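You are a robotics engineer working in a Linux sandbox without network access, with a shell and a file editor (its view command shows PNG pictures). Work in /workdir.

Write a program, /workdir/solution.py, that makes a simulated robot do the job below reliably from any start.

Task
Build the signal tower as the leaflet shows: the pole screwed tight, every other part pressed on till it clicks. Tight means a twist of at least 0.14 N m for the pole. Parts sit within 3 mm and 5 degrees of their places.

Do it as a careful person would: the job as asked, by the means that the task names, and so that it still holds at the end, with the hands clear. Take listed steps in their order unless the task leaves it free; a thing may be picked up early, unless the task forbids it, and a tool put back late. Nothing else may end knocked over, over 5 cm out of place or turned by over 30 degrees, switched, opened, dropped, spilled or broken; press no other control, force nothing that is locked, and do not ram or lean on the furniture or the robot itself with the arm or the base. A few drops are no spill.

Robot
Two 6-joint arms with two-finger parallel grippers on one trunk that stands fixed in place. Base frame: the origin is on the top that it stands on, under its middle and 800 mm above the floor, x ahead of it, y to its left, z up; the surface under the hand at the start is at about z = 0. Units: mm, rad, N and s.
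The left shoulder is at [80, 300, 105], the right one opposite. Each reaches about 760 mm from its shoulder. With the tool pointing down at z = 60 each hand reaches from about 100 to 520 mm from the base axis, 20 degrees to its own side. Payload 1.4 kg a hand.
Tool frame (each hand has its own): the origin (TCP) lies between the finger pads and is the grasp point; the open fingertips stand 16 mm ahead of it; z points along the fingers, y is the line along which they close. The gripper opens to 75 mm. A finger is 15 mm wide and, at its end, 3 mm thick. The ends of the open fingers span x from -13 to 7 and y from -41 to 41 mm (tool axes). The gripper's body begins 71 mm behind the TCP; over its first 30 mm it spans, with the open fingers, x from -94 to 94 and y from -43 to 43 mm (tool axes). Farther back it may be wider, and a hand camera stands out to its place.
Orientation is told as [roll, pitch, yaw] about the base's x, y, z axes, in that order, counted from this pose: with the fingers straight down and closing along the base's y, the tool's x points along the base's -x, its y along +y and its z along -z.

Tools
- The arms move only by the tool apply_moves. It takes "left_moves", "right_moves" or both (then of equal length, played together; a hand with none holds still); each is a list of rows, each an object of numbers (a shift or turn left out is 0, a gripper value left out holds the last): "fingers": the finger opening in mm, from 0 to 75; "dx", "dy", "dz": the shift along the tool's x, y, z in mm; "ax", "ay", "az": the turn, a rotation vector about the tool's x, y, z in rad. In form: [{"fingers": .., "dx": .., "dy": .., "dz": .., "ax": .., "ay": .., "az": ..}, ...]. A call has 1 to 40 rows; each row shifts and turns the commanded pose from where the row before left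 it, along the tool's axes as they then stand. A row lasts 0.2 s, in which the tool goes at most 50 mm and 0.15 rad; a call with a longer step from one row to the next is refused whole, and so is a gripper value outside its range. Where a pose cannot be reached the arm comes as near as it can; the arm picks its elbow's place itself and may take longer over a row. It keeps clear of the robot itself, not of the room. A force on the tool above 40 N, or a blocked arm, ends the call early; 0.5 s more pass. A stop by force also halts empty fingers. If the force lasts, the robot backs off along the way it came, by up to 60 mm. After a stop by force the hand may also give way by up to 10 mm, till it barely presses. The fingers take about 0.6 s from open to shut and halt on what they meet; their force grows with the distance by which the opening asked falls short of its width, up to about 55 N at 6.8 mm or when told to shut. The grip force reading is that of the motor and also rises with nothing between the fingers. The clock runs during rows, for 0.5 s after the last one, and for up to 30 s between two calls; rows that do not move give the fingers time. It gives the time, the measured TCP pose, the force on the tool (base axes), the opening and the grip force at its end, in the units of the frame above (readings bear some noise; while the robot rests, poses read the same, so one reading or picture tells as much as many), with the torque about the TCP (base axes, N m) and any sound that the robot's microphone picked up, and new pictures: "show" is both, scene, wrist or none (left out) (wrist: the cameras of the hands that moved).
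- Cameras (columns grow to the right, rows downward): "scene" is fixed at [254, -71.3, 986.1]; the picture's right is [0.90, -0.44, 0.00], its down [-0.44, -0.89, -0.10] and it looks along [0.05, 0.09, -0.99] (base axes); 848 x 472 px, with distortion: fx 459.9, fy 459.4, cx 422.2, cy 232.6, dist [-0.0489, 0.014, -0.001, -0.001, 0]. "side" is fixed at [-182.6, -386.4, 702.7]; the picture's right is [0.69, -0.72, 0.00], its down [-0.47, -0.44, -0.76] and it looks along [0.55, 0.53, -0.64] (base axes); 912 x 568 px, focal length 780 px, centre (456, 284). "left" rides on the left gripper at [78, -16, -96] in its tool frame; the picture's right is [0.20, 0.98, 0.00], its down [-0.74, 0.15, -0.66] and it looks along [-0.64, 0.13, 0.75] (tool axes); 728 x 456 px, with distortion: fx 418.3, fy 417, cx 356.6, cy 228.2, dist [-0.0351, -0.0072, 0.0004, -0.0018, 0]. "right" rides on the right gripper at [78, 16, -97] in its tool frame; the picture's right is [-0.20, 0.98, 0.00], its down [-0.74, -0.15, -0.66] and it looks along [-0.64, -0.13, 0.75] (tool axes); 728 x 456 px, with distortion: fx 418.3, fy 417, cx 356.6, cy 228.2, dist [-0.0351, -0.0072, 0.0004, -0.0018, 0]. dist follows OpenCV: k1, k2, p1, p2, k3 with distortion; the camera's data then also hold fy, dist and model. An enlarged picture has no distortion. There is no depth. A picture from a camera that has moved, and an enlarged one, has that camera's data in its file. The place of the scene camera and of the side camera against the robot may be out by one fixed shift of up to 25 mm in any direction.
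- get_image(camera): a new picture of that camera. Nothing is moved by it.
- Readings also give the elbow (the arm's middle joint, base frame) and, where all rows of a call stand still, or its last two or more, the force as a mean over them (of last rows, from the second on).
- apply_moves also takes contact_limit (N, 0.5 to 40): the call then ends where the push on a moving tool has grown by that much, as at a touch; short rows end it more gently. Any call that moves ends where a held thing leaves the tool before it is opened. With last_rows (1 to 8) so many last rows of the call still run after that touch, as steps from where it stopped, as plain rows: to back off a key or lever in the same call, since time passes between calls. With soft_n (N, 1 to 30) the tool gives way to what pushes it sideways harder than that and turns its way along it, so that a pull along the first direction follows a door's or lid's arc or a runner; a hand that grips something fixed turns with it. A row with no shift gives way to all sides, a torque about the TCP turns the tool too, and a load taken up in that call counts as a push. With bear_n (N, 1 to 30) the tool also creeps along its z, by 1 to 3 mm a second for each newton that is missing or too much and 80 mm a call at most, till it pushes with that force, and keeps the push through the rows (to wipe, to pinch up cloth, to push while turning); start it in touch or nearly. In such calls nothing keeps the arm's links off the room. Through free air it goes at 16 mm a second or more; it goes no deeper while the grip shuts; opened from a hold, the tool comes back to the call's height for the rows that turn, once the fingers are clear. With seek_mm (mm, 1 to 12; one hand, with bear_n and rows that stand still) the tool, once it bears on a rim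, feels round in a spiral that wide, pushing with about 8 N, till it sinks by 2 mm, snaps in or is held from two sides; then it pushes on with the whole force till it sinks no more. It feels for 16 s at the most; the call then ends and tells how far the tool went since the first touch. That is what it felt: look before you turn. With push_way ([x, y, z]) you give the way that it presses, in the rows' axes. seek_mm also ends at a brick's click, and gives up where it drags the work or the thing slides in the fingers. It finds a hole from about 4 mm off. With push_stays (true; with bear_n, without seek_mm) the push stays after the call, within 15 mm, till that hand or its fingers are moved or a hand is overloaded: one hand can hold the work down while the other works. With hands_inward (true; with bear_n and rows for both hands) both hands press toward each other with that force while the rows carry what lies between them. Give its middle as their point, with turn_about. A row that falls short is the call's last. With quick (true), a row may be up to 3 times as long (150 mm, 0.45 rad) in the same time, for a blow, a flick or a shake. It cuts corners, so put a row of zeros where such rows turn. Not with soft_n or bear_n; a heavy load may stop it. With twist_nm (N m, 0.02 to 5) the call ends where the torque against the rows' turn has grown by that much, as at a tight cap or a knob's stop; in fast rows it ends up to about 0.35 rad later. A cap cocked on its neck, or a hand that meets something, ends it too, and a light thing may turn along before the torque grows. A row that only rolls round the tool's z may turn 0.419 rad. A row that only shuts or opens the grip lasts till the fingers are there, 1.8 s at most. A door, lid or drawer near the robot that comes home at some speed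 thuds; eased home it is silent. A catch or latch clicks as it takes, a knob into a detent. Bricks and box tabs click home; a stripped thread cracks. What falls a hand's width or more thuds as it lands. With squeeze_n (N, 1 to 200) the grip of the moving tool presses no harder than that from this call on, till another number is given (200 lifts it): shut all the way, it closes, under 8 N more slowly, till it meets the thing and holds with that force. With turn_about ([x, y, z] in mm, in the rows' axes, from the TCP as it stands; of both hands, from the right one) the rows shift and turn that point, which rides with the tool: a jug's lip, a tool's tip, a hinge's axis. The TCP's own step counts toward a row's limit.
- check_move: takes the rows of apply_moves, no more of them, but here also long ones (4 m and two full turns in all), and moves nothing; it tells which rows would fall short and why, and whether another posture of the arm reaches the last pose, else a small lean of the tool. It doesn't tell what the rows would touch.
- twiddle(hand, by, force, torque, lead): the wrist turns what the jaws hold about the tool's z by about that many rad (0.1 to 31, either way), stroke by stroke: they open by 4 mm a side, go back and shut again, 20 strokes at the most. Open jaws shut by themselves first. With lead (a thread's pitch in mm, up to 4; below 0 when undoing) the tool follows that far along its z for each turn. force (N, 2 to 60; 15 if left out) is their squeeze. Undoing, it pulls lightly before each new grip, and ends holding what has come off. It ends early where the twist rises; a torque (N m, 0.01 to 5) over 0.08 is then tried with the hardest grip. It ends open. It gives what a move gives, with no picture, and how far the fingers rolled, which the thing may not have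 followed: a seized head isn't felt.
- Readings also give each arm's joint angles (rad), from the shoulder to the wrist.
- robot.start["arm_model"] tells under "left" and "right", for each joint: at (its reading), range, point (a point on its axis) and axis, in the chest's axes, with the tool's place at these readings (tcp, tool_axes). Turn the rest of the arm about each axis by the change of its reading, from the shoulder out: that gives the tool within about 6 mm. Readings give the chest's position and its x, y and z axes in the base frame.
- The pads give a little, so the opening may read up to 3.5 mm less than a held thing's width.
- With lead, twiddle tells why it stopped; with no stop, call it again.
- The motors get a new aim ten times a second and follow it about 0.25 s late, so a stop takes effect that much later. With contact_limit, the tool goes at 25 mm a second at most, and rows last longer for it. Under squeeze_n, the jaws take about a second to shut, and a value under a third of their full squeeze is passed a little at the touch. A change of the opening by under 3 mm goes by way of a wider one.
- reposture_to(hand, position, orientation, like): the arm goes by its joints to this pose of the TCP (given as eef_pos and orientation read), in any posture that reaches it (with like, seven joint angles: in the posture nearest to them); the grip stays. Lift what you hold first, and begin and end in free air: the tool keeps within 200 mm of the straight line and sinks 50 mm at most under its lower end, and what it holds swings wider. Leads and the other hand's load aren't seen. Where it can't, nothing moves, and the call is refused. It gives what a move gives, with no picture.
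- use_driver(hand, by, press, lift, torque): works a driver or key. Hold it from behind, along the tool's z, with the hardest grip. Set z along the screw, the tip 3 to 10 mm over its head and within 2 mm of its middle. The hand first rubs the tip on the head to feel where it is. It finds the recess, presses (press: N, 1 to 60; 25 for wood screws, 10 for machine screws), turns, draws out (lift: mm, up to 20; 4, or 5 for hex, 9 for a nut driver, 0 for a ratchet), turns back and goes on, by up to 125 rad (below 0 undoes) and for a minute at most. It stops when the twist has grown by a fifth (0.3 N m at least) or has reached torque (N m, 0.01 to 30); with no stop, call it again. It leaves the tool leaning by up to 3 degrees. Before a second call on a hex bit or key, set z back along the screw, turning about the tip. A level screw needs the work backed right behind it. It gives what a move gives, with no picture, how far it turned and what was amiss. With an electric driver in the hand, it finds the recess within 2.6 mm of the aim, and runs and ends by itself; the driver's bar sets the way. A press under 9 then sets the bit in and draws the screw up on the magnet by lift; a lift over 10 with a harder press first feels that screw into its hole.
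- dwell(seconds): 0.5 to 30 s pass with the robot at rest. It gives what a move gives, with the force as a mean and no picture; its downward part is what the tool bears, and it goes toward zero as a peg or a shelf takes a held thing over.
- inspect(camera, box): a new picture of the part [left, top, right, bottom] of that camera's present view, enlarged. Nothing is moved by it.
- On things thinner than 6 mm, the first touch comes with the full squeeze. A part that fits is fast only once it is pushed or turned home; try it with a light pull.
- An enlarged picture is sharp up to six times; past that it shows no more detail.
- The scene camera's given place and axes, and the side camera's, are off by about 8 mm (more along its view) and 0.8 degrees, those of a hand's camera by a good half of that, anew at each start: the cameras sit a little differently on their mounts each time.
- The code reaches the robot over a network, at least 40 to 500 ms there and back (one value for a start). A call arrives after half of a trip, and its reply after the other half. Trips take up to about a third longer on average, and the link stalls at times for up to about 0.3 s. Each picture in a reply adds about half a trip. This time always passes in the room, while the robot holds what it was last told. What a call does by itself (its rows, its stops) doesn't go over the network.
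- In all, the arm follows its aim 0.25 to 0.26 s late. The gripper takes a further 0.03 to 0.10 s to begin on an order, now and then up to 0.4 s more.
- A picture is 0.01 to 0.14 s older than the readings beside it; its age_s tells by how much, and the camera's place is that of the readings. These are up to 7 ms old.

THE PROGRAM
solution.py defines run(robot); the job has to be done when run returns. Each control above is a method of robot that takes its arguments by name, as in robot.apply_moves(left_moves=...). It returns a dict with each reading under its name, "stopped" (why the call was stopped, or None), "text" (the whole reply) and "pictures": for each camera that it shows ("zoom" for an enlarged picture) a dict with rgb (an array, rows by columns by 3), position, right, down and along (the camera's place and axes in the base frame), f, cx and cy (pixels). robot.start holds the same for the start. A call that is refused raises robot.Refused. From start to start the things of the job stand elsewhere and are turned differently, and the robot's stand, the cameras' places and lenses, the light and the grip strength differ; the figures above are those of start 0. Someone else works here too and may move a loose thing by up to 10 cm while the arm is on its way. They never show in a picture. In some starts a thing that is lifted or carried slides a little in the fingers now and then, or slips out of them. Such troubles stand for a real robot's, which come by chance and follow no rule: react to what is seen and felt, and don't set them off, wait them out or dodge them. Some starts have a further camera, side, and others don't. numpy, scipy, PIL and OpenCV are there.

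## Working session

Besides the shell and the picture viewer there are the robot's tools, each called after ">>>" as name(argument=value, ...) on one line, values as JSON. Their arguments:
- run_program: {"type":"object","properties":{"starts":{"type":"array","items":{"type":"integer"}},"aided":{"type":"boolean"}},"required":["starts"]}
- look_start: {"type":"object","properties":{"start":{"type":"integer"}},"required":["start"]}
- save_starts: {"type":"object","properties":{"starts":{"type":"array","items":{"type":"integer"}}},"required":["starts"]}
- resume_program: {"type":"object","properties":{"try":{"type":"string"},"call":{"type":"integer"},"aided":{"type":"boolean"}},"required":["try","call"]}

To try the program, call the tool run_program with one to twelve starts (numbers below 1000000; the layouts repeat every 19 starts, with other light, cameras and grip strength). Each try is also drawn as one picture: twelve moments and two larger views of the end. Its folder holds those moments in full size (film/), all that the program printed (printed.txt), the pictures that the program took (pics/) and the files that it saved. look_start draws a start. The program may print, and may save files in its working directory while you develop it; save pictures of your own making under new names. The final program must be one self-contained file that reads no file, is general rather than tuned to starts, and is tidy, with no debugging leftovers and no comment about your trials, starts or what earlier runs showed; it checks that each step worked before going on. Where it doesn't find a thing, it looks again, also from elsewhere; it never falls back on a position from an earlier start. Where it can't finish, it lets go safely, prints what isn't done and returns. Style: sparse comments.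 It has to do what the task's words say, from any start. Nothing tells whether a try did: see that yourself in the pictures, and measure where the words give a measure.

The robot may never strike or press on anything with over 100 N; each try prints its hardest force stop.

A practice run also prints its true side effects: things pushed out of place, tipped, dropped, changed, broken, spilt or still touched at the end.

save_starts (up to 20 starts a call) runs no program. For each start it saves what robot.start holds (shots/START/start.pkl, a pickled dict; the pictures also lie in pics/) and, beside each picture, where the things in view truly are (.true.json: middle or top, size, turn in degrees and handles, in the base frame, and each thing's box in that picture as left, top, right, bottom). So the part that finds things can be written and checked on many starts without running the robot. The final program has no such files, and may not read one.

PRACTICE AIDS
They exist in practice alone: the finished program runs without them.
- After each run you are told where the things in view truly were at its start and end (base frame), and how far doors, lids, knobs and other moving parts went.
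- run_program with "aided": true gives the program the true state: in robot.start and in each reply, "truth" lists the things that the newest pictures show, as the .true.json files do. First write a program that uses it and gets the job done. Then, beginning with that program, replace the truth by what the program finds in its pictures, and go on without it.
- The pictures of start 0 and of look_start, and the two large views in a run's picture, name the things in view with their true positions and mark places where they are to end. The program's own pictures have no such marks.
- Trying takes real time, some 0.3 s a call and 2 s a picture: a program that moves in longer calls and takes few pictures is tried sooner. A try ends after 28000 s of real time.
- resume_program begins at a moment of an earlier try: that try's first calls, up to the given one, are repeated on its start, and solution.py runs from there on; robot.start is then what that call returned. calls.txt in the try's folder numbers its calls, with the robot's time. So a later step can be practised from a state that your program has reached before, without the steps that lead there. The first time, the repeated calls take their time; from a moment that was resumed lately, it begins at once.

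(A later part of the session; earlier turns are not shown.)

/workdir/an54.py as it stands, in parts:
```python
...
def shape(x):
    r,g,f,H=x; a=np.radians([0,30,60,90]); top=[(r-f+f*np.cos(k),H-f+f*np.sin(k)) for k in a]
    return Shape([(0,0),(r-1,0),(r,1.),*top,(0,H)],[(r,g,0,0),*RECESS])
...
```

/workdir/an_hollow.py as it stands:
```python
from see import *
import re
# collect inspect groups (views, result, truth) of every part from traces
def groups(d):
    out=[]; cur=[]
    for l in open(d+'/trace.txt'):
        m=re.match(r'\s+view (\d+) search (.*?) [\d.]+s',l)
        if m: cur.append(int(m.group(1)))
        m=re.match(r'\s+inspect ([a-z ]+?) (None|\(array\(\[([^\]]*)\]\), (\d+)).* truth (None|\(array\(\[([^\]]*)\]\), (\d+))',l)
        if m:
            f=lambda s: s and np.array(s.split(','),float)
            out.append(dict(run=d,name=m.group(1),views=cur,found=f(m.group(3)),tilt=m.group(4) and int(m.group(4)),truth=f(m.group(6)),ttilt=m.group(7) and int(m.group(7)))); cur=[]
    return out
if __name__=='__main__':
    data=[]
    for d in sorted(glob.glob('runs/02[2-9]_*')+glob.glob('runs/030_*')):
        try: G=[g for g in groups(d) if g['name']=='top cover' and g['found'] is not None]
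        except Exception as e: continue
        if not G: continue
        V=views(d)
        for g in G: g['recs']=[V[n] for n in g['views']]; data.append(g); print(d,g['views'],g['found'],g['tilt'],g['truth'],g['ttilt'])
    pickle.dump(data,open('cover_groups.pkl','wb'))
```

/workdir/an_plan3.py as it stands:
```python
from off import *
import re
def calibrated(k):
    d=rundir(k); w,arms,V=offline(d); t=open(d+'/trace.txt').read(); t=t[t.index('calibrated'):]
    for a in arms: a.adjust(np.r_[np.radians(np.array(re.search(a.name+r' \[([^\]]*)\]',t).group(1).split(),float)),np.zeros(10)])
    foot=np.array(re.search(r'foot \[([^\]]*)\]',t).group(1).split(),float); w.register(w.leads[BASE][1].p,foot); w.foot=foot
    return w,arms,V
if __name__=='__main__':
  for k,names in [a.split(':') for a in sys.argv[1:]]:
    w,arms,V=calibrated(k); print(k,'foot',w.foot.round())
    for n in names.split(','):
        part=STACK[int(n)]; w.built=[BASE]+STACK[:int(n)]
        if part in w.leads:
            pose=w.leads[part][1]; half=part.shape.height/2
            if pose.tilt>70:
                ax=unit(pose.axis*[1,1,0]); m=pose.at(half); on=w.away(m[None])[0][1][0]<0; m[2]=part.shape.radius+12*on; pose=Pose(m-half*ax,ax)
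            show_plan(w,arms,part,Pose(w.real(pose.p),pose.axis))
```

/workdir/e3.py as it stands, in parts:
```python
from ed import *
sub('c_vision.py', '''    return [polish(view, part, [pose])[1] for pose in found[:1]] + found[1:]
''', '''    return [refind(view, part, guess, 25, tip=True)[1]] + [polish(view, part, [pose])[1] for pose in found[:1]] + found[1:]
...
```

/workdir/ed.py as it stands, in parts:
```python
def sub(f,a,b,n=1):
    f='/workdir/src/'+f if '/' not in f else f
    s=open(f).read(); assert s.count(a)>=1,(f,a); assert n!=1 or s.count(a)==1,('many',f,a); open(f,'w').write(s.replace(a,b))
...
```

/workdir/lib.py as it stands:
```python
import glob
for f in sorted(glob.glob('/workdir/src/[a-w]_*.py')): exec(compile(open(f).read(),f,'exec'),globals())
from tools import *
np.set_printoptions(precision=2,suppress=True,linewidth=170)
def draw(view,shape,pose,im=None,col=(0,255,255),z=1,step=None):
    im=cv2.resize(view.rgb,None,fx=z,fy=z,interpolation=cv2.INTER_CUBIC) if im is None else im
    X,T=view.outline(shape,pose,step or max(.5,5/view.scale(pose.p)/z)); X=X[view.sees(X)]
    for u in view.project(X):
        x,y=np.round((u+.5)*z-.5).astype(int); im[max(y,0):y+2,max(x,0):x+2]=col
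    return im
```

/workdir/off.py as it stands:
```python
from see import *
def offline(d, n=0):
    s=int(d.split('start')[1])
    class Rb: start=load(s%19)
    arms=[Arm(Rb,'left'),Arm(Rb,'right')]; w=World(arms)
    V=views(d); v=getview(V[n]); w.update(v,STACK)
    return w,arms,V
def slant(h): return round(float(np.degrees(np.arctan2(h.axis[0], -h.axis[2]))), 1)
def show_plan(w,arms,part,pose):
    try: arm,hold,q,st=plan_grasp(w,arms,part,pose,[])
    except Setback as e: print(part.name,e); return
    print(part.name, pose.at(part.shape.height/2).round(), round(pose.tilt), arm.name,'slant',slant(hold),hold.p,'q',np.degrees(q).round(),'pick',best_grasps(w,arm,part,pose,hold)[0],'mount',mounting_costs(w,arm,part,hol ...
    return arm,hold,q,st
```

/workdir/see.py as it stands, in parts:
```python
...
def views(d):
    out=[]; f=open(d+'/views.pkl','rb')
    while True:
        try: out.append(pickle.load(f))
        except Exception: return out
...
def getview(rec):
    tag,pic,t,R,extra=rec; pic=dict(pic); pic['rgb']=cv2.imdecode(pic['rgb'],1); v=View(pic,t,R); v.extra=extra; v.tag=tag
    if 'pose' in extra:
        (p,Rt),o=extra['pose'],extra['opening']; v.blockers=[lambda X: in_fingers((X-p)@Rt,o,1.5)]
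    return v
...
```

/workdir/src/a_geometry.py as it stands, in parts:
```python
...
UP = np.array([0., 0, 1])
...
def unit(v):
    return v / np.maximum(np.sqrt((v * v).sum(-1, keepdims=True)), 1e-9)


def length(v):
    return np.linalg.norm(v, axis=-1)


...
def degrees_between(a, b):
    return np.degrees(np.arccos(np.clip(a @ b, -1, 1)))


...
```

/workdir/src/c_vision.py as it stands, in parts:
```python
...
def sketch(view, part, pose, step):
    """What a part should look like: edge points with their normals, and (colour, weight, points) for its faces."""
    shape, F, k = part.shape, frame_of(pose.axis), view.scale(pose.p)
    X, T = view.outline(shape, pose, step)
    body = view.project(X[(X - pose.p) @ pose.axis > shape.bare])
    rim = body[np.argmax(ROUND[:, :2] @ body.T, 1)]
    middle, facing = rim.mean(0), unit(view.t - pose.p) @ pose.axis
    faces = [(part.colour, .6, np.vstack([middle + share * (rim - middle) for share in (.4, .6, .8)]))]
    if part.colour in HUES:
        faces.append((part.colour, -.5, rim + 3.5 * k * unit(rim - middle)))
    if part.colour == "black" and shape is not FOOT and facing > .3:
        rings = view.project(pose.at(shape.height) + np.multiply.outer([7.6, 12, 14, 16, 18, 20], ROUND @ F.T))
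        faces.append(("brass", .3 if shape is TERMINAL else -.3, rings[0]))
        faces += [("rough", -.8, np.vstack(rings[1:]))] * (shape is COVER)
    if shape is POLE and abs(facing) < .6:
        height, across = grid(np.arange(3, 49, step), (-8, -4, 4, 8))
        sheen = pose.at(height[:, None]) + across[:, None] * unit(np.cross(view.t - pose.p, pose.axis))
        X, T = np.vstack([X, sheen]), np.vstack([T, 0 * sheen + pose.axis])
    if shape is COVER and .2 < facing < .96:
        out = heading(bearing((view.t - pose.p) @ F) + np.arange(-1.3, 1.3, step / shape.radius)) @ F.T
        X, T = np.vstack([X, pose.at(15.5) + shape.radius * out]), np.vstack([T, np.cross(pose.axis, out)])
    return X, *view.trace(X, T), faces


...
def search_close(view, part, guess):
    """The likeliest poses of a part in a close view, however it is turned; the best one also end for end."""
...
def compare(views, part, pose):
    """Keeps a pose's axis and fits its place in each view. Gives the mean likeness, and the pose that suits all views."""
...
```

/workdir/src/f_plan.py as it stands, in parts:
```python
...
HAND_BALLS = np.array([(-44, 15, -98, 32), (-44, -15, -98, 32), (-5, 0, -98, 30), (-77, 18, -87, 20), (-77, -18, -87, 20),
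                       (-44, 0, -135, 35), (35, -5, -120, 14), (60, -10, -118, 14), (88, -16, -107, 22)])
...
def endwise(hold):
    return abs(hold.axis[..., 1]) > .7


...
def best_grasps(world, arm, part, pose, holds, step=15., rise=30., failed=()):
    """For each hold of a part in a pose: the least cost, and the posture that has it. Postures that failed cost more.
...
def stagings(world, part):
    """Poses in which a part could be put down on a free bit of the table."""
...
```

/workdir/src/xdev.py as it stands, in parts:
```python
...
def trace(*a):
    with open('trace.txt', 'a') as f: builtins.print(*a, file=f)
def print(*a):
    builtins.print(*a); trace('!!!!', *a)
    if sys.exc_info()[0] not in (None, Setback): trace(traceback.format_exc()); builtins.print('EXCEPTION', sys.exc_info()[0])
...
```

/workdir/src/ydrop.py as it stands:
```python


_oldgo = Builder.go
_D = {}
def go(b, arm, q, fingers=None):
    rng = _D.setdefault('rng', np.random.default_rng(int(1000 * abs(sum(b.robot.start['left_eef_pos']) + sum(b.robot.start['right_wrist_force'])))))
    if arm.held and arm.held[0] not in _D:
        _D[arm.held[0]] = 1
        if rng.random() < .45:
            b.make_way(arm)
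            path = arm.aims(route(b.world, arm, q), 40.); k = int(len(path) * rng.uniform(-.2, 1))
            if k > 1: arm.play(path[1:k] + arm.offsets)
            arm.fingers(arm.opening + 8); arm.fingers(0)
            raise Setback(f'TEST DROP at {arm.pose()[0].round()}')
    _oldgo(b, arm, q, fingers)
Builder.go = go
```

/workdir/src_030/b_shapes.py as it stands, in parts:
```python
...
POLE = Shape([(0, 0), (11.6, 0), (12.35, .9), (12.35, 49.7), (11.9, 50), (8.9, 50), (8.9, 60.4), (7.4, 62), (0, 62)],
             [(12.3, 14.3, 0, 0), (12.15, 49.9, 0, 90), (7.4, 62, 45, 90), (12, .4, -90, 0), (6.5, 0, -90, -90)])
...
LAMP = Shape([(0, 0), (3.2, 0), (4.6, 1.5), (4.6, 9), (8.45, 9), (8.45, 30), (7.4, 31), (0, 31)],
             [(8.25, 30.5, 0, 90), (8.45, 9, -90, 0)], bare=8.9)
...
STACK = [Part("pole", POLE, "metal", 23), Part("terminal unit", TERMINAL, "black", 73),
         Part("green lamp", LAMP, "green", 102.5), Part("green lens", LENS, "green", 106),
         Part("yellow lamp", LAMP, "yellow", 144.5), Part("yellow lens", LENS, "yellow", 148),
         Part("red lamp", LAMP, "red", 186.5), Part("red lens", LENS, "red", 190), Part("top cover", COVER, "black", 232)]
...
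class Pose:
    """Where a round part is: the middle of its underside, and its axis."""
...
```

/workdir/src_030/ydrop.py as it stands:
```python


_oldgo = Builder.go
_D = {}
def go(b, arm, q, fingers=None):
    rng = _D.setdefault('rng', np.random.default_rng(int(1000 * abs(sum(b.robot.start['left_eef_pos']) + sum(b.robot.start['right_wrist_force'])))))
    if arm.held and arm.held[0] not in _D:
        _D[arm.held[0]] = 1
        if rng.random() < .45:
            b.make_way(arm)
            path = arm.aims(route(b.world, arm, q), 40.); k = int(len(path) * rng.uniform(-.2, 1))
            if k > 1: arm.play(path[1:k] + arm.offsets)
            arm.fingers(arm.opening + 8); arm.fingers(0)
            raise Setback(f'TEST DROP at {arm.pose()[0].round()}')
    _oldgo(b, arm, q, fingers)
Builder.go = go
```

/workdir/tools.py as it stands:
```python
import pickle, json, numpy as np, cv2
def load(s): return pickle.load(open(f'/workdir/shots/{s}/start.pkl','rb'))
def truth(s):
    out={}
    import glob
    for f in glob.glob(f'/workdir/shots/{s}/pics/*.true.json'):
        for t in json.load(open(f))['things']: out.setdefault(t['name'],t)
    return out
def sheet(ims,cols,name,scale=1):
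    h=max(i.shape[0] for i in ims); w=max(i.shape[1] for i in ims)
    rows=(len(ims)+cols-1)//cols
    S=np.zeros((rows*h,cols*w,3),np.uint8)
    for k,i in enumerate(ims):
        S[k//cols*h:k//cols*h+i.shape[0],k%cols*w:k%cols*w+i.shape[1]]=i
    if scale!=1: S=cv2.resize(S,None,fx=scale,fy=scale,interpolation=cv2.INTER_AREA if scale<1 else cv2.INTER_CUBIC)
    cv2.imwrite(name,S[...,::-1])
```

```bash
cd /workdir; export OMP_NUM_THREADS=1 OPENBLAS_NUM_THREADS=1; grep -h ' plan pole\|refused\|inspect pole (' runs/030_start54/trace.txt | sed -E 's/ +/ /g' | cut -c1-150 | head -12; cat > an_b.py <<'E'
from an_plan3 import *
import lib
w,arms,V=calibrated('30_54'); part=STACK[0]
new=lib.HAND_BALLS.copy(); old=np.array([(-44, 15, -98, 32), (-44, -15, -98, 32), (-5, 0, -98, 30), (-70, 0, -92, 26), (-44, 0, -135, 35),(35, -5, -120, 14), (60, -10, -118, 14), (88, -16, -107, 22)])
lead=w.leads[part][1]; ax=unit(lead.axis*[1,1,0])
for xy in ((139,283),(143,288),(137,280)):
  pose=Pose(np.r_[xy,12.35]-31*ax,ax)
  for B in (old,new):
    lib.HAND_BALLS=B; show_plan(w,arms,part,pose)
E
python an_b.py | sed -E 's/ +/ /g'
```

```text
 inspect pole (array([144.8, 286.4, 21.6]), 90, array([ 3.8, 12.9, 2. ])) truth (array([139., 283., 12.]), 90)
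 plan pole 7.0s left slant 100.0 [-39.4 -0. 4.9] q [-21. -15. 143. 67. 10. 23.] pick [6.1] mount [inf] ('staging', array([415.5, 126.8, 12.3]), array(
 inspect pole (array([450.4, 140.1, 13.8]), 90, array([ 54.5, -24. , -24.4])) truth (array([449., 139., 13.]), 90)
 plan pole 2.4s left slant 50.0 [-29.1 0. 34.4] q [-32. 20. 109. 26. 33. 49.] pick [0.2] mount [3.2] None
pole [139. 283. 12.] 90 left slant 100.0 [-39.42 -0. 4.9 ] q [-22. -15. 146. 64. 10. 24.] pick [38.54] mount [inf] ('staging', array([415.5 , 126.85, 12.35]), array([-0.5 , -0.87, 0. ]))
pole [139. 283. 12.] 90 left slant 100.0 [-39.42 -0. 4.9 ] q [-22. -15. 146. 64. 10. 24.] pick [38.54] mount [inf] ('staging', array([415.5 , 126.85, 12.35]), array([-0.5 , -0.87, 0. ]))
pole [143. 288. 12.] 90 left slant 100.0 [-39.42 -0. 4.9 ] q [-20. -15. 146. 64. 11. 22.] pick [41.82] mount [inf] ('staging', array([415.5 , 126.85, 12.35]), array([-0.5 , -0.87, 0. ]))
pole [143. 288. 12.] 90 left slant 100.0 [-39.42 -0. 4.9 ] q [-20. -15. 146. 64. 11. 22.] pick [41.82] mount [inf] ('staging', array([415.5 , 126.85, 12.35]), array([-0.5 , -0.87, 0. ]))
pole [137. 280. 12.] 90 left slant 100.0 [-39.42 -0. 4.9 ] q [-23. -15. 146. 65. 10. 25.] pick [36.59] mount [inf] ('staging', array([415.5 , 126.85, 12.35]), array([-0.5 , -0.87, 0. ]))
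pole [137. 280. 12.] 90 left slant 100.0 [-39.42 -0. 4.9 ] q [-23. -15. 146. 65. 10. 25.] pick [36.59] mount [inf] ('staging', array([415.5 , 126.85, 12.35]), array([-0.5 , -0.87, 0. ]))
```

```bash
cd /workdir; export OMP_NUM_THREADS=1 OPENBLAS_NUM_THREADS=1; cat > an_insp.py <<'E'
from an_hollow import *
import time
k=int(sys.argv[1])
for d in sorted(glob.glob('runs/030_*'))[k::2]:
    G=[g for g in groups(d) if g['found'] is not None and g['truth'] is not None and length(g['found']-g['truth'])<20 and (g['name']=='top cover' or g['ttilt']>10)]
    if d.endswith('50'): G=G[:-6]
    V=views(d)
    for g in G:
        part=[p for p in STACK if p.name==g['name']][0]; half=part.shape.height/2
        guess=Pose(g['found']+[3,-3,4]-half*UP,UP); vs=[]; poses=[]; out=[]; t=time.time()
        for n in g['views']:
            v=getview(V[n]); vs.append(v); poses+=search_close(v,part,guess)
            ranked=sorted(((s+.03*p.axis[2],p) for s,p in (compare(vs,part,p) for p in poses)),key=lambda r:-r[0]); best,guess=ranked[0]
            rival=max([s for s,p in ranked if degrees_between(p.axis,guess.axis)>12],default=0)
            out.append(f'{best:.2f}/{rival:.2f} {guess.tilt:.0f}')
        print(d[5:],g['name'],'truth',g['ttilt'],'was',g['tilt'],'now',out,'BAD'*(abs(guess.tilt-g['ttilt'])>8),f'{time.time()-t:.0f}s',flush=True)
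E
(python an_insp.py 0 > v/i0.txt 2>&1 &) ; timeout 560 python an_insp.py 1 > v/i1.txt 2>&1; cat v/i0.txt v/i1.txt
```

```text
Traceback (most recent call last):
  File "/workdir/an_insp.py", line 16, in <module>
    print(d[5:],g['name'],'truth',g['ttilt'],'was',g['tilt'],'now',out,'BAD'*(abs(guess.tilt-g['ttilt'])>8),f'{time.time()-t:.0f}s',flush=True)
                                                                       ~~~~~^^~~~~~~~~~~~~~~~~~~~~~~~~~~~~~
TypeError: can't multiply sequence by non-int of type 'numpy.bool'
Traceback (most recent call last):
  File "/workdir/an_insp.py", line 16, in <module>
    print(d[5:],g['name'],'truth',g['ttilt'],'was',g['tilt'],'now',out,'BAD'*(abs(guess.tilt-g['ttilt'])>8),f'{time.time()-t:.0f}s',flush=True)
                                                                       ~~~~~^^~~~~~~~~~~~~~~~~~~~~~~~~~~~~~
TypeError: can't multiply sequence by non-int of type 'numpy.bool'
```

```bash
cd /workdir; export OMP_NUM_THREADS=1 OPENBLAS_NUM_THREADS=1; sed -i "s/'BAD'\*(abs/'BAD'*bool(abs/" an_insp.py; (python an_insp.py 0 > v/i0.txt 2>&1 &) ; timeout 560 python an_insp.py 1 > v/i1.txt 2>&1; sleep 5; cat v/i0.txt v/i1.txt
```

```text
030_start38 top cover truth 0 was 2 now ['0.76/0.74 3', '0.79/0.70 2', '0.74/0.54 3']  29s
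030_start45 pole truth 90 was 90 now ['0.49/0.49 69', '0.41/0.39 67', '0.48/0.38 90']  32s
030_start45 yellow lamp truth 90 was 90 now ['0.81/0.48 90']  4s
030_start45 yellow lamp truth 90 was 92 now ['0.72/0.52 92']  4s
030_start45 yellow lens truth 15 was 15 now ['0.89/0.68 15']  7s
030_start45 red lens truth 174 was 172 now ['0.49/0.36 176', '0.52/0.42 176', '0.56/0.44 172']  37s
030_start45 red lens truth 90 was 91 now ['0.62/0.49 93', '0.74/0.41 91']  15s
030_start45 top cover truth 21 was 22 now ['0.62/0.60 20']  5s
030_start50 green lamp truth 48 was 47 now ['0.85/0.52 47']  4s
030_start50 green lamp truth 90 was 89 now ['0.64/0.51 86', '0.67/0.45 89']  9s
030_start50 green lamp truth 90 was 90 now ['0.72/0.47 90']  4s
030_start50 green lens truth 90 was 91 now ['0.60/0.57 85']  6s
030_start50 green lens truth 90 was 90 now ['0.74/0.54 90']  7s
030_start50 green lens truth 90 was 91 now ['0.65/0.38 90', '0.70/0.40 91']  21s
030_start50 green lens truth 90 was 90 now ['0.69/0.25 90', '0.68/0.35 90']  17s
030_start50 red lamp truth 90 was 89 now ['0.73/0.44 89']  4s
030_start50 red lamp truth 90 was 89 now ['0.82/0.62 89']  5s
030_start50 red lamp truth 90 was 90 now ['0.70/0.58 90']  5s
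030_start54 pole truth 90 was 90 now ['0.63/0.60 94', '0.63/0.49 89']  16s
030_start54 pole truth 90 was 90 now ['0.61/0.54 90', '0.71/0.54 90']  14s
030_start54 yellow lamp truth 90 was 83 now ['0.72/0.48 89']  3s
030_start54 yellow lamp truth 90 was 87 now ['0.81/0.51 87']  4s
030_start54 yellow lens truth 90 was 92 now ['0.71/0.44 90']  8s
030_start54 yellow lens truth 23 was 22 now ['0.64/0.29 22', '0.68/0.43 23', '0.71/0.38 22']  39s
030_start54 red lamp truth 90 was 90 now ['0.68/0.52 89', '0.72/0.49 90']  10s
030_start54 red lens truth 90 was 89 now ['0.72/0.53 89']  8s
030_start54 red lens truth 135 was 47 now ['0.80/0.50 135', '0.80/0.52 135', '0.77/0.47 135']  33s
030_start41 terminal unit truth 90 was 89 now ['0.50/0.40 90', '0.59/0.36 89', '0.65/0.37 90']  42s
030_start41 red lamp truth 90 was 89 now ['0.77/0.62 89']  4s
030_start41 red lamp truth 90 was 90 now ['0.78/0.58 90']  4s
030_start41 red lens truth 180 was 178 now ['0.83/0.63 178']  8s
030_start41 red lens truth 90 was 90 now ['0.75/0.47 90']  8s
030_start41 top cover truth 0 was 2 now ['0.84/0.58 2']  4s
030_start41 top cover truth 180 was 5 now ['0.79/0.65 179', '0.85/0.77 179', '0.83/0.71 179']  23s
030_start41 top cover truth 180 was 0 now ['0.76/0.73 178']  4s
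030_start41 top cover truth 179 was 1 now ['0.73/0.65 178', '0.73/0.66 179', '0.72/0.62 178']  23s
030_start41 top cover truth 180 was 0 now ['0.72/0.56 179', '0.73/0.65 178']  11s
030_start41 top cover truth 180 was 1 now ['0.74/0.65 178', '0.72/0.65 180']  12s
030_start49 yellow lamp truth 90 was 90 now ['0.71/0.53 90']  4s
030_start49 yellow lamp truth 90 was 89 now ['0.68/0.31 89', '0.71/0.44 89']  10s
030_start49 red lens truth 90 was 90 now ['0.82/0.58 90']  6s
030_start49 top cover truth 0 was 2 now ['0.82/0.66 2']  8s
030_start49 top cover truth 0 was 1 now ['0.75/0.74 1', '0.77/0.52 1']  16s
030_start52 green lens truth 171 was 172 now ['0.58/0.38 170', '0.53/0.38 173', '0.57/0.42 173']  37s
030_start52 green lens truth 90 was 91 now ['0.63/0.52 93', '0.67/0.49 91']  20s
030_start52 green lens truth 90 was 89 now ['0.71/0.45 89']  7s
030_start52 green lens truth 90 was 91 now ['0.70/0.45 91', '0.71/0.59 91']  24s
030_start52 yellow lens truth 90 was 92 now ['0.79/0.49 92']  7s
030_start52 red lamp truth 90 was 89 now ['0.72/0.38 89']  5s
030_start52 red lamp truth 90 was 90 now ['0.67/0.54 90', '0.68/0.48 90']  13s
030_start52 red lens truth 180 was 178 now ['0.80/0.62 178']  8s
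030_start52 red lens truth 90 was 90 now ['0.69/0.44 90', '0.72/0.43 90']  19s
030_start52 top cover truth 0 was 3 now ['0.83/0.81 23', '0.83/0.77 2', '0.78/0.66 2']  25s
```

```bash
cd /workdir; python - <<'E'
from ed import *
sub('c_vision.py','''("rough", -.8,''','''("rough", -1.,''')
sub('ydrop.py','''< .45''','''< .3''')
E
cat > src/yend.py <<'E'


_oldplan, _oldholds, _E = plan_grasp, holds_of, {}
def holds_of(part):
    holds, own = _oldholds(part)
    return holds, own + 100 * ~endwise(holds) * _E.get('force', 0)
def plan_grasp(world, arms, part, pose, failed):
    if part.shape in (LAMP, POLE) and 80 < pose.tilt < 100 and part not in _E:
        _E[part] = 1
        holds, own = _oldholds(part); holds = Pose(holds.p[endwise(holds)], holds.axis[endwise(holds)])
        cost, arm, q, h = min(((c.min(), arm, q[c.argmin()], c.argmin()) for arm in arms for c, q in [best_grasps(world, arm, part, pose, holds)]), key=lambda o: o[0])
        trace('  plan FORCED endwise', part.name, arm.name, cost, np.degrees(q).round())
        if cost < 10:
            hold = Pose(holds.p[h], holds.axis[h])
            return arm, hold, q, min(stagings(world, part), key=lambda place: best_grasps(world, arm, part, place, hold)[0][0])
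    return _oldplan(world, arms, part, pose, failed)
E
./mk.sh src/xdev.py src/ydrop.py src/yend.py
```

```text
(no output)
```

>>> run_program(starts=[39,42,44,47,48,53,55], aided=true)

```text
start 39: the program ran to its end; ended at 1523 s after 748 calls; force stops 0; side effects: none; picture: runs/031_start39/film.png
truly, at the start (base frame, mm): tower foot middle [275.0, 13.0, 17.0], turned -90.0 degrees; pole middle [295.0, 275.0, 43.0], turned 170.0 degrees; terminal unit middle [314.0, 136.0, 26.0], turned 63.0 degrees; green plug-in lamp middle [383.0, 152.0, 28.0], turned 176.0 degrees; green lens middle [425.0, -5.0, 24.0], turned 72.0 degrees; yellow plug-in lamp middle [413.0, 277.0, 20.0], turned 87.0 degrees; yellow lens middle [179.0, -87.0, 24.0], turned 79.0 degrees; red plug-in lamp middle [403.0, 226.0, 20.0], turned -99.0 degrees; red lens middle [329.0, -94.0, 30.0], turned 150.0 degrees; top cover middle [233.0, 150.0, 17.0], turned 53.0 degrees; two-stud link middle [415.0, -340.0, 8.0], turned -34.0 degrees; two-stud link middle [442.0, -321.0, 7.0], turned 10.0 degrees; clear spacer middle [340.0, -345.0, 16.0], turned -90.0 degrees; clear spacer middle [340.0, -345.0, 9.0], turned -90.0 degrees; power lead middle [305.0, -300.0, 10.0]; two-stud link middle [433.0, -385.0, 8.0], turned 178.0 degrees
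truly, at the end (base frame, mm): tower foot middle [275.0, 13.0, 17.0], turned -90.0 degrees; pole middle [275.0, 13.0, 54.0], turned 116.0 degrees; terminal unit middle [275.0, 13.0, 92.0], turned 92.0 degrees; green plug-in lamp middle [275.0, 13.0, 118.0], turned -110.0 degrees; green lens middle [275.0, 13.0, 130.0], turned 74.0 degrees; yellow plug-in lamp middle [275.0, 13.0, 160.0], turned -47.0 degrees; yellow lens middle [275.0, 13.0, 172.0], turned 101.0 degrees; red plug-in lamp middle [275.0, 13.0, 203.0], turned -143.0 degrees; red lens middle [275.0, 13.0, 214.0], turned -20.0 degrees; top cover middle [275.0, 13.0, 241.0], turned 65.0 degrees; fan switch module middle [201.0, 540.0, 16.0], turned -90.0 degrees; battery block middle [229.0, 582.0, 16.0], turned -90.0 degrees; speed knob middle [201.0, 484.0, 25.0], turned to -0.0 degrees (shut 0.0, open 180.0); speed control module middle [201.0, 484.0, 10.0], turned -90.0 degrees; three-stud link middle [257.0, 540.0, 16.0], turned -90.0 degrees; fuse module middle [172.0, -429.0, 9.0], turned -90.0 degrees
truly, parts that move: speed knob turns from 0 (shut) to 180 (open) degrees: -0 at the start, -0 to -0 on the way, -0 at the end; fan switch slides from 0 (shut) to 6 (open) mm: 0 at the start, 0 to 0 on the way, 0 at the end; fan turns from 0 (shut) to 360 (open) degrees: -0 at the start, -0 to -0 on the way, -0 at the end; slide switch slides from 0 (shut) to 6 (open) mm: 0 at the start, 0 to 0 on the way, 0 at the end
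putting on the green lamp: TEST DROP at [332.  66. 167.]
putting on the green lens: TEST DROP at [262.  38. 241.]
putting on the red lamp: TEST DROP at [411. 228.  70.]
putting on the red lens: TEST DROP at [ 273. -139.  140.]
The tower is built.

start 42: the program ran to its end; ended at 1684 s after 788 calls; force stops 0; side effects: none; picture: runs/031_start42/film.png
truly, at the start (base frame, mm): tower foot middle [359.0, 126.0, 17.0], turned -92.0 degrees; pole middle [471.0, 196.0, 13.0], turned -178.0 degrees; terminal unit middle [229.0, 377.0, 31.0], turned 115.0 degrees; green plug-in lamp middle [247.0, 232.0, 16.0], turned 79.0 degrees; green lens middle [481.0, 83.0, 24.0], turned -144.0 degrees; yellow plug-in lamp middle [468.0, 321.0, 28.0], turned -54.0 degrees; yellow lens middle [215.0, 74.0, 24.0], turned 25.0 degrees; red plug-in lamp middle [478.0, 375.0, 28.0], turned -166.0 degrees; red lens middle [436.0, 0.0, 30.0], turned -21.0 degrees; top cover middle [270.0, 286.0, 21.0], turned -90.0 degrees; white diode module middle [390.0, -301.0, 25.0], turned -90.0 degrees; two-stud link middle [390.0, -343.0, 16.0], turned -90.0 degrees; clear spacer middle [390.0, -245.0, 16.0], turned -90.0 degrees; resistor module middle [363.0, -273.0, 10.0], turned 0.0 degrees; lamp board middle [360.0, 316.0, 12.0], turned -90.0 degrees; clear spacer middle [390.0, -245.0, 9.0], turned -90.0 degrees
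truly, at the end (base frame, mm): tower foot middle [359.0, 126.0, 17.0], turned -92.0 degrees; pole middle [359.0, 126.0, 54.0], turned -149.0 degrees; terminal unit middle [359.0, 126.0, 92.0], turned 41.0 degrees; green plug-in lamp middle [359.0, 126.0, 118.0], turned 120.0 degrees; green lens middle [359.0, 126.0, 130.0], turned -127.0 degrees; yellow plug-in lamp middle [359.0, 126.0, 160.0], turned 138.0 degrees; yellow lens middle [359.0, 126.0, 172.0], turned 50.0 degrees; red lens middle [359.0, 126.0, 214.0], turned 136.0 degrees; top cover middle [359.0, 126.0, 241.0], turned -146.0 degrees; speed knob middle [251.0, 584.0, 25.0], turned to -0.0 degrees (shut 0.0, open 180.0); fan switch module middle [251.0, 640.0, 16.0], turned -90.0 degrees; speed control module middle [251.0, 584.0, 10.0], turned -90.0 degrees; three-stud link middle [279.0, 556.0, 16.0], turned 0.0 degrees; battery block middle [279.0, 682.0, 16.0], turned -90.0 degrees; reed switch module middle [251.0, 472.0, 16.0], turned -90.0 degrees; three-stud link middle [307.0, 640.0, 16.0], turned -90.0 degrees
truly, parts that move: speed knob turns from 0 (shut) to 180 (open) degrees: -0 at the start, -0 to -0 on the way, -0 at the end; fan turns from 0 (shut) to 360 (open) degrees: -0 at the start, -0 to -0 on the way, -0 at the end; fan switch slides from 0 (shut) to 6 (open) mm: 0 at the start, 0 to 0 on the way, 0 at the end; slide switch slides from 0 (shut) to 6 (open) mm: 0 at the start, 0 to 0 on the way, 0 at the end
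putting on the pole: TEST DROP at [332.  47. 127.]
putting on the green lens: TEST DROP at [481.  83.  71.]
putting on the yellow lamp: TEST DROP at [461. 289. 132.]
putting on the yellow lens: TEST DROP at [217.  73.  73.]
putting on the red lens: TEST DROP at [356.  79. 293.]
putting on the top cover: TEST DROP at [285. 279. 143.]
The tower is built.

start 44: the program ran to its end; ended at 1816 s after 800 calls; force stops 0; side effects: none; picture: runs/031_start44/film.png
truly, at the start (base frame, mm): tower foot middle [236.0, -18.0, 17.0], turned -108.0 degrees; pole middle [403.0, 172.0, 43.0], turned 118.0 degrees; terminal unit middle [278.0, 161.0, 31.0], turned 77.0 degrees; green plug-in lamp middle [257.0, 317.0, 10.0], turned -179.0 degrees; green lens middle [425.0, -93.0, 24.0], turned -168.0 degrees; yellow plug-in lamp middle [286.0, 226.0, 28.0], turned -78.0 degrees; yellow lens middle [402.0, 49.0, 24.0], turned -148.0 degrees; red plug-in lamp middle [183.0, 146.0, 16.0], turned 107.0 degrees; red lens middle [297.0, -190.0, 36.0], turned -92.0 degrees; top cover middle [193.0, 195.0, 21.0], turned -90.0 degrees; two-stud link middle [415.0, -340.0, 8.0], turned -34.0 degrees; two-stud link middle [442.0, -321.0, 7.0], turned 10.0 degrees; clear spacer middle [340.0, -345.0, 16.0], turned -90.0 degrees; clear spacer middle [340.0, -345.0, 9.0], turned -90.0 degrees; power lead middle [305.0, -300.0, 10.0]; two-stud link middle [433.0, -385.0, 8.0], turned 178.0 degrees
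truly, at the end (base frame, mm): tower foot middle [236.0, -18.0, 17.0], turned -108.0 degrees; pole middle [236.0, -18.0, 54.0], turned -91.0 degrees; terminal unit middle [236.0, -18.0, 92.0], turned 73.0 degrees; green plug-in lamp middle [236.0, -18.0, 118.0], turned 174.0 degrees; green lens middle [236.0, -18.0, 130.0], turned -145.0 degrees; yellow plug-in lamp middle [236.0, -18.0, 160.0], turned -92.0 degrees; yellow lens middle [236.0, -18.0, 172.0], turned -167.0 degrees; red plug-in lamp middle [236.0, -18.0, 203.0], turned 88.0 degrees; red lens middle [236.0, -18.0, 214.0], turned -112.0 degrees; top cover middle [236.0, -18.0, 241.0], turned -101.0 degrees; fan switch module middle [201.0, 540.0, 16.0], turned -90.0 degrees; battery block middle [229.0, 582.0, 16.0], turned -90.0 degrees; speed knob middle [201.0, 484.0, 25.0], turned to 0.0 degrees (shut 0.0, open 180.0); fuse module middle [172.0, -429.0, 9.0], turned -90.0 degrees; buzzer module middle [228.0, -457.0, 9.0], turned -180.0 degrees; speed control module middle [201.0, 484.0, 10.0], turned -90.0 degrees
truly, parts that move: speed knob turns from 0 (shut) to 180 (open) degrees: 0 at the start, 0 to 0 on the way, 0 at the end; fan switch slides from 0 (shut) to 6 (open) mm: 0 at the start, 0 to 0 on the way, 0 at the end; slide switch slides from 0 (shut) to 6 (open) mm: 0 at the start, 0 to 0 on the way, 0 at the end; fan turns from 0 (shut) to 360 (open) degrees: -0 at the start, -0 to -0 on the way, 0 at the end
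putting on the pole: TEST DROP at [269.   7. 121.]
putting on the pole: it is no longer there
putting on the terminal unit: TEST DROP at [280. 164.  77.]
putting on the terminal unit: it is not in sight
putting on the green lamp: TEST DROP at [226.  55. 157.]
putting on the top cover: TEST DROP at [195. 196.  75.]
The tower is built.

start 47: the program ran to its end; ended at 2320 s after 1039 calls; force stops 0; side effects: none; picture: runs/031_start47/film.png
truly, at the start (base frame, mm): tower foot middle [273.0, 16.0, 17.0], turned -138.0 degrees; pole middle [171.0, 171.0, 13.0], turned -94.0 degrees; terminal unit middle [373.0, 166.0, 31.0], turned 57.0 degrees; green plug-in lamp middle [545.0, 256.0, 8.0], turned 70.0 degrees; green lens middle [477.0, -229.0, 36.0], turned -17.0 degrees; yellow plug-in lamp middle [453.0, 318.0, 9.0], turned -171.0 degrees; yellow lens middle [186.0, -122.0, 25.0], turned -124.0 degrees; red plug-in lamp middle [276.0, 135.0, 16.0], turned -113.0 degrees; red lens middle [456.0, -89.0, 30.0], turned -153.0 degrees; top cover middle [267.0, 253.0, 22.0], turned -80.0 degrees; clear spacer middle [390.0, -345.0, 16.0], turned -90.0 degrees; power lead middle [355.0, -300.0, 10.0]; clear spacer middle [390.0, -345.0, 9.0], turned -90.0 degrees; two-stud link middle [465.0, -340.0, 8.0], turned -34.0 degrees; resistor module middle [363.0, -373.0, 10.0], turned 0.0 degrees; lamp board middle [365.0, 212.0, 12.0], turned -94.0 degrees
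truly, at the end (base frame, mm): tower foot middle [273.0, 16.0, 17.0], turned -138.0 degrees; pole middle [273.0, 16.0, 54.0], turned -72.0 degrees; terminal unit middle [273.0, 16.0, 92.0], turned 30.0 degrees; green plug-in lamp middle [273.0, 16.0, 118.0], turned 117.0 degrees; green lens middle [273.0, 16.0, 130.0], turned 120.0 degrees; yellow plug-in lamp middle [273.0, 16.0, 160.0], turned 135.0 degrees; yellow lens middle [273.0, 16.0, 172.0], turned -168.0 degrees; red plug-in lamp middle [273.0, 16.0, 203.0], turned -126.0 degrees; red lens middle [273.0, 16.0, 214.0], turned -126.0 degrees; top cover middle [273.0, 16.0, 241.0], turned 122.0 degrees; fan switch module middle [251.0, 540.0, 16.0], turned -90.0 degrees; battery block middle [279.0, 582.0, 16.0], turned -90.0 degrees; speed knob middle [251.0, 484.0, 25.0], turned to -0.0 degrees (shut 0.0, open 180.0); fuse module middle [222.0, -429.0, 9.0], turned -90.0 degrees; speed control module middle [251.0, 484.0, 10.0], turned -90.0 degrees; buzzer module middle [279.0, -457.0, 9.0], turned -180.0 degrees
truly, parts that move: speed knob turns from 0 (shut) to 180 (open) degrees: -0 at the start, -0 to -0 on the way, -0 at the end; slide switch slides from 0 (shut) to 6 (open) mm: 0 at the start, 0 to 0 on the way, 0 at the end; fan switch slides from 0 (shut) to 6 (open) mm: 0 at the start, 0 to 0 on the way, 0 at the end; fan turns from 0 (shut) to 360 (open) degrees: -0 at the start, -0 to -0 on the way, -0 at the end
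putting on the pole: stopped in row 5 (right hand): the held thing left the tool; the commanded pose is now the measured one
putting on the pole: TEST DROP at [176. 164.  99.]
putting on the green lens: TEST DROP at [371. -70. 189.]
putting on the green lens: the fingers met something
putting on the green lens: the tower is not where it was
putting on the green lens: the tower is not where it was
putting on the green lens: it doesn't go in
putting on the top cover: TEST DROP at [276.  20. 327.]
The tower is built.

start 48: the program ran to its end; ended at 2042 s after 1048 calls; force stops 0; side effects: none; picture: runs/031_start48/film.png
truly, at the start (base frame, mm): tower foot middle [385.0, 24.0, 17.0], turned 87.0 degrees; pole middle [176.0, 204.0, 12.0], turned 99.0 degrees; terminal unit middle [372.0, 246.0, 31.0], turned 152.0 degrees; green plug-in lamp middle [470.0, 362.0, 8.0], turned 39.0 degrees; green lens middle [483.0, -182.0, 36.0], turned 64.0 degrees; yellow plug-in lamp middle [467.0, 279.0, 28.0], turned -10.0 degrees; yellow lens middle [222.0, -60.0, 30.0], turned 58.0 degrees; red plug-in lamp middle [475.0, 201.0, 28.0], turned -67.0 degrees; red lens middle [320.0, -189.0, 36.0], turned 40.0 degrees; top cover middle [296.0, 324.0, 21.0], turned -130.0 degrees; clear spacer middle [390.0, -295.0, 16.0], turned -90.0 degrees; clear spacer middle [390.0, -295.0, 9.0], turned -90.0 degrees; white diode module middle [390.0, -351.0, 25.0], turned -90.0 degrees; resistor module middle [363.0, -323.0, 10.0], turned 0.0 degrees; power lead middle [355.0, -250.0, 10.0]; lamp board middle [349.0, 258.0, 12.0], turned -87.0 degrees
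truly, at the end (base frame, mm): tower foot middle [385.0, 24.0, 17.0], turned 87.0 degrees; pole middle [385.0, 24.0, 54.0], turned 35.0 degrees; terminal unit middle [385.0, 24.0, 92.0], turned 109.0 degrees; green plug-in lamp middle [385.0, 24.0, 118.0], turned -109.0 degrees; green lens middle [385.0, 24.0, 130.0], turned 72.0 degrees; yellow plug-in lamp middle [385.0, 24.0, 160.0], turned -49.0 degrees; yellow lens middle [385.0, 24.0, 172.0], turned 44.0 degrees; red plug-in lamp middle [385.0, 24.0, 203.0], turned -94.0 degrees; red lens middle [385.0, 24.0, 214.0], turned 59.0 degrees; top cover middle [385.0, 24.0, 241.0], turned -71.0 degrees; fan switch module middle [251.0, 590.0, 16.0], turned -90.0 degrees; speed knob middle [251.0, 534.0, 25.0], turned to -0.0 degrees (shut 0.0, open 180.0); speed control module middle [251.0, 534.0, 10.0], turned -90.0 degrees; battery block middle [279.0, 632.0, 16.0], turned -90.0 degrees; three-stud link middle [279.0, 506.0, 16.0], turned 0.0 degrees; three-stud link middle [307.0, 590.0, 16.0], turned -90.0 degrees
truly, parts that move: speed knob turns from 0 (shut) to 180 (open) degrees: -0 at the start, -0 to -0 on the way, -0 at the end; fan switch slides from 0 (shut) to 6 (open) mm: 0 at the start, 0 to 0 on the way, 0 at the end; fan turns from 0 (shut) to 360 (open) degrees: -0 at the start, -0 to -0 on the way, -0 at the end; slide switch slides from 0 (shut) to 6 (open) mm: 0 at the start, 0 to 0 on the way, 0 at the end
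putting on the pole: it slipped out
putting on the pole: stopped in row 1 (left hand): the held thing left the tool; the commanded pose is now the measured one
putting on the terminal unit: TEST DROP at [369. 246. 107.]
putting on the terminal unit: it doesn't go in
putting on the terminal unit: it doesn't go in
putting on the terminal unit: it doesn't go in
putting on the green lamp: the tower is not where it was
putting on the green lamp: the tower is not where it was
putting on the top cover: TEST DROP at [363.  46. 318.]
The tower is built.

start 53: the program ran to its end; ended at 1390 s after 701 calls; force stops 0; side effects: none; picture: runs/031_start53/film.png
truly, at the start (base frame, mm): tower foot middle [383.0, 10.0, 17.0], turned -79.0 degrees; pole middle [303.0, 303.0, 13.0], turned -178.0 degrees; terminal unit middle [353.0, 148.0, 31.0], turned 16.0 degrees; green plug-in lamp middle [402.0, 216.0, 28.0], turned 146.0 degrees; green lens middle [361.0, -222.0, 36.0], turned 43.0 degrees; yellow plug-in lamp middle [497.0, 142.0, 28.0], turned -101.0 degrees; yellow lens middle [375.0, -128.0, 36.0], turned 8.0 degrees; red plug-in lamp middle [220.0, 239.0, 28.0], turned -27.0 degrees; red lens middle [229.0, 48.0, 24.0], turned -95.0 degrees; top cover middle [243.0, 157.0, 21.0], turned -16.0 degrees; clear spacer middle [390.0, -345.0, 16.0], turned -90.0 degrees; power lead middle [355.0, -300.0, 10.0]; clear spacer middle [390.0, -345.0, 9.0], turned -90.0 degrees; two-stud link middle [465.0, -340.0, 8.0], turned -34.0 degrees; resistor module middle [363.0, -373.0, 10.0], turned 0.0 degrees; white diode module middle [390.0, -401.0, 25.0], turned -90.0 degrees
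truly, at the end (base frame, mm): tower foot middle [383.0, 10.0, 17.0], turned -79.0 degrees; pole middle [383.0, 10.0, 54.0], turned 160.0 degrees; terminal unit middle [383.0, 10.0, 92.0], turned -2.0 degrees; green plug-in lamp middle [383.0, 10.0, 118.0], turned 120.0 degrees; green lens middle [383.0, 10.0, 130.0], turned 43.0 degrees; yellow plug-in lamp middle [383.0, 10.0, 160.0], turned 19.0 degrees; yellow lens middle [383.0, 10.0, 172.0], turned 22.0 degrees; red plug-in lamp middle [383.0, 10.0, 203.0], turned -50.0 degrees; red lens middle [383.0, 10.0, 214.0], turned -113.0 degrees; top cover middle [383.0, 10.0, 241.0], turned -44.0 degrees; fan switch middle [251.0, 543.0, 24.0], slid to 0.0 (shut 0.0, open 6.0); fan switch module middle [251.0, 540.0, 16.0], turned -90.0 degrees; fuse module middle [222.0, -429.0, 9.0], turned -90.0 degrees; battery block middle [279.0, 582.0, 16.0], turned -90.0 degrees; speed knob middle [251.0, 484.0, 25.0], turned to 0.0 degrees (shut 0.0, open 180.0); buzzer module middle [278.0, -457.0, 9.0], turned -180.0 degrees
truly, parts that move: fan switch slides from 0 (shut) to 6 (open) mm: 0 at the start, 0 to 0 on the way, 0 at the end; speed knob turns from 0 (shut) to 180 (open) degrees: -0 at the start, -0 to -0 on the way, 0 at the end; fan turns from 0 (shut) to 360 (open) degrees: -0 at the start, -0 to -0 on the way, -0 at the end
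putting on the green lens: TEST DROP at [ 359. -226.   82.]
putting on the yellow lamp: TEST DROP at [486. 121. 137.]
putting on the top cover: TEST DROP at [247. 155.  72.]
The tower is built.

start 55: the program ran to its end; ended at 2630 s after 1073 calls; force stops 0; side effects: none; picture: runs/031_start55/film.png
truly, at the start (base frame, mm): tower foot middle [290.0, 28.0, 17.0], turned 14.0 degrees; pole middle [320.0, 262.0, 43.0], turned -66.0 degrees; terminal unit middle [238.0, 286.0, 28.0], turned -67.0 degrees; green plug-in lamp middle [186.0, 168.0, 28.0], turned -144.0 degrees; green lens middle [335.0, -124.0, 36.0], turned -43.0 degrees; yellow plug-in lamp middle [402.0, 222.0, 28.0], turned -87.0 degrees; yellow lens middle [163.0, -36.0, 24.0], turned 151.0 degrees; red plug-in lamp middle [468.0, 170.0, 8.0], turned 93.0 degrees; red lens middle [418.0, -84.0, 24.0], turned -157.0 degrees; top cover middle [307.0, 197.0, 21.0], turned -171.0 degrees; two-stud link middle [415.0, -340.0, 8.0], turned -34.0 degrees; two-stud link middle [442.0, -321.0, 7.0], turned 10.0 degrees; clear spacer middle [340.0, -345.0, 16.0], turned -90.0 degrees; power lead middle [305.0, -300.0, 10.0]; two-stud link middle [433.0, -385.0, 8.0], turned 178.0 degrees; white diode module middle [340.0, -401.0, 25.0], turned -90.0 degrees
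truly, at the end (base frame, mm): tower foot middle [290.0, 28.0, 17.0], turned 14.0 degrees; pole middle [290.0, 28.0, 54.0], turned -162.0 degrees; terminal unit middle [290.0, 28.0, 92.0], turned 24.0 degrees; green plug-in lamp middle [290.0, 28.0, 118.0], turned -164.0 degrees; green lens middle [290.0, 28.0, 130.0], turned 142.0 degrees; yellow plug-in lamp middle [290.0, 28.0, 160.0], turned -86.0 degrees; yellow lens middle [290.0, 28.0, 172.0], turned 114.0 degrees; red plug-in lamp middle [290.0, 28.0, 203.0], turned -34.0 degrees; red lens middle [290.0, 28.0, 214.0], turned -138.0 degrees; top cover middle [290.0, 28.0, 241.0], turned -163.0 degrees; fan switch module middle [201.0, 540.0, 16.0], turned -90.0 degrees; battery block middle [229.0, 582.0, 16.0], turned -90.0 degrees; speed knob middle [201.0, 484.0, 25.0], turned to -0.0 degrees (shut 0.0, open 180.0); speed control module middle [201.0, 484.0, 10.0], turned -90.0 degrees; three-stud link middle [257.0, 540.0, 16.0], turned -90.0 degrees; three-stud link middle [229.0, 456.0, 16.0], turned 0.0 degrees
truly, parts that move: fan turns from 0 (shut) to 360 (open) degrees: -0 at the start, -0 to -0 on the way, -0 at the end; speed knob turns from 0 (shut) to 180 (open) degrees: -0 at the start, -0 to -0 on the way, -0 at the end; fan switch slides from 0 (shut) to 6 (open) mm: 0 at the start, 0 to 0 on the way, 0 at the end; slide switch slides from 0 (shut) to 6 (open) mm: 0 at the start, 0 to 0 on the way, 0 at the end
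putting on the pole: TEST DROP at [326. 138. 131.]
putting on the terminal unit: TEST DROP at [282.  69. 163.]
putting on the green lens: TEST DROP at [286. -41. 222.]
putting on the green lens: the tower is not where it was
putting on the green lens: the tower is not where it was
putting on the green lens: the tower is not where it was
putting on the yellow lamp: TEST DROP at [398. 227.  84.]
putting on the yellow lamp: the fingers met something
putting on the yellow lens: TEST DROP at [276.  52. 241.]
putting on the red lamp: the fingers met something
putting on the red lens: TEST DROP at [401. -75. 129.]
putting on the top cover: TEST DROP at [306. 198.  75.]
The tower is built.
```

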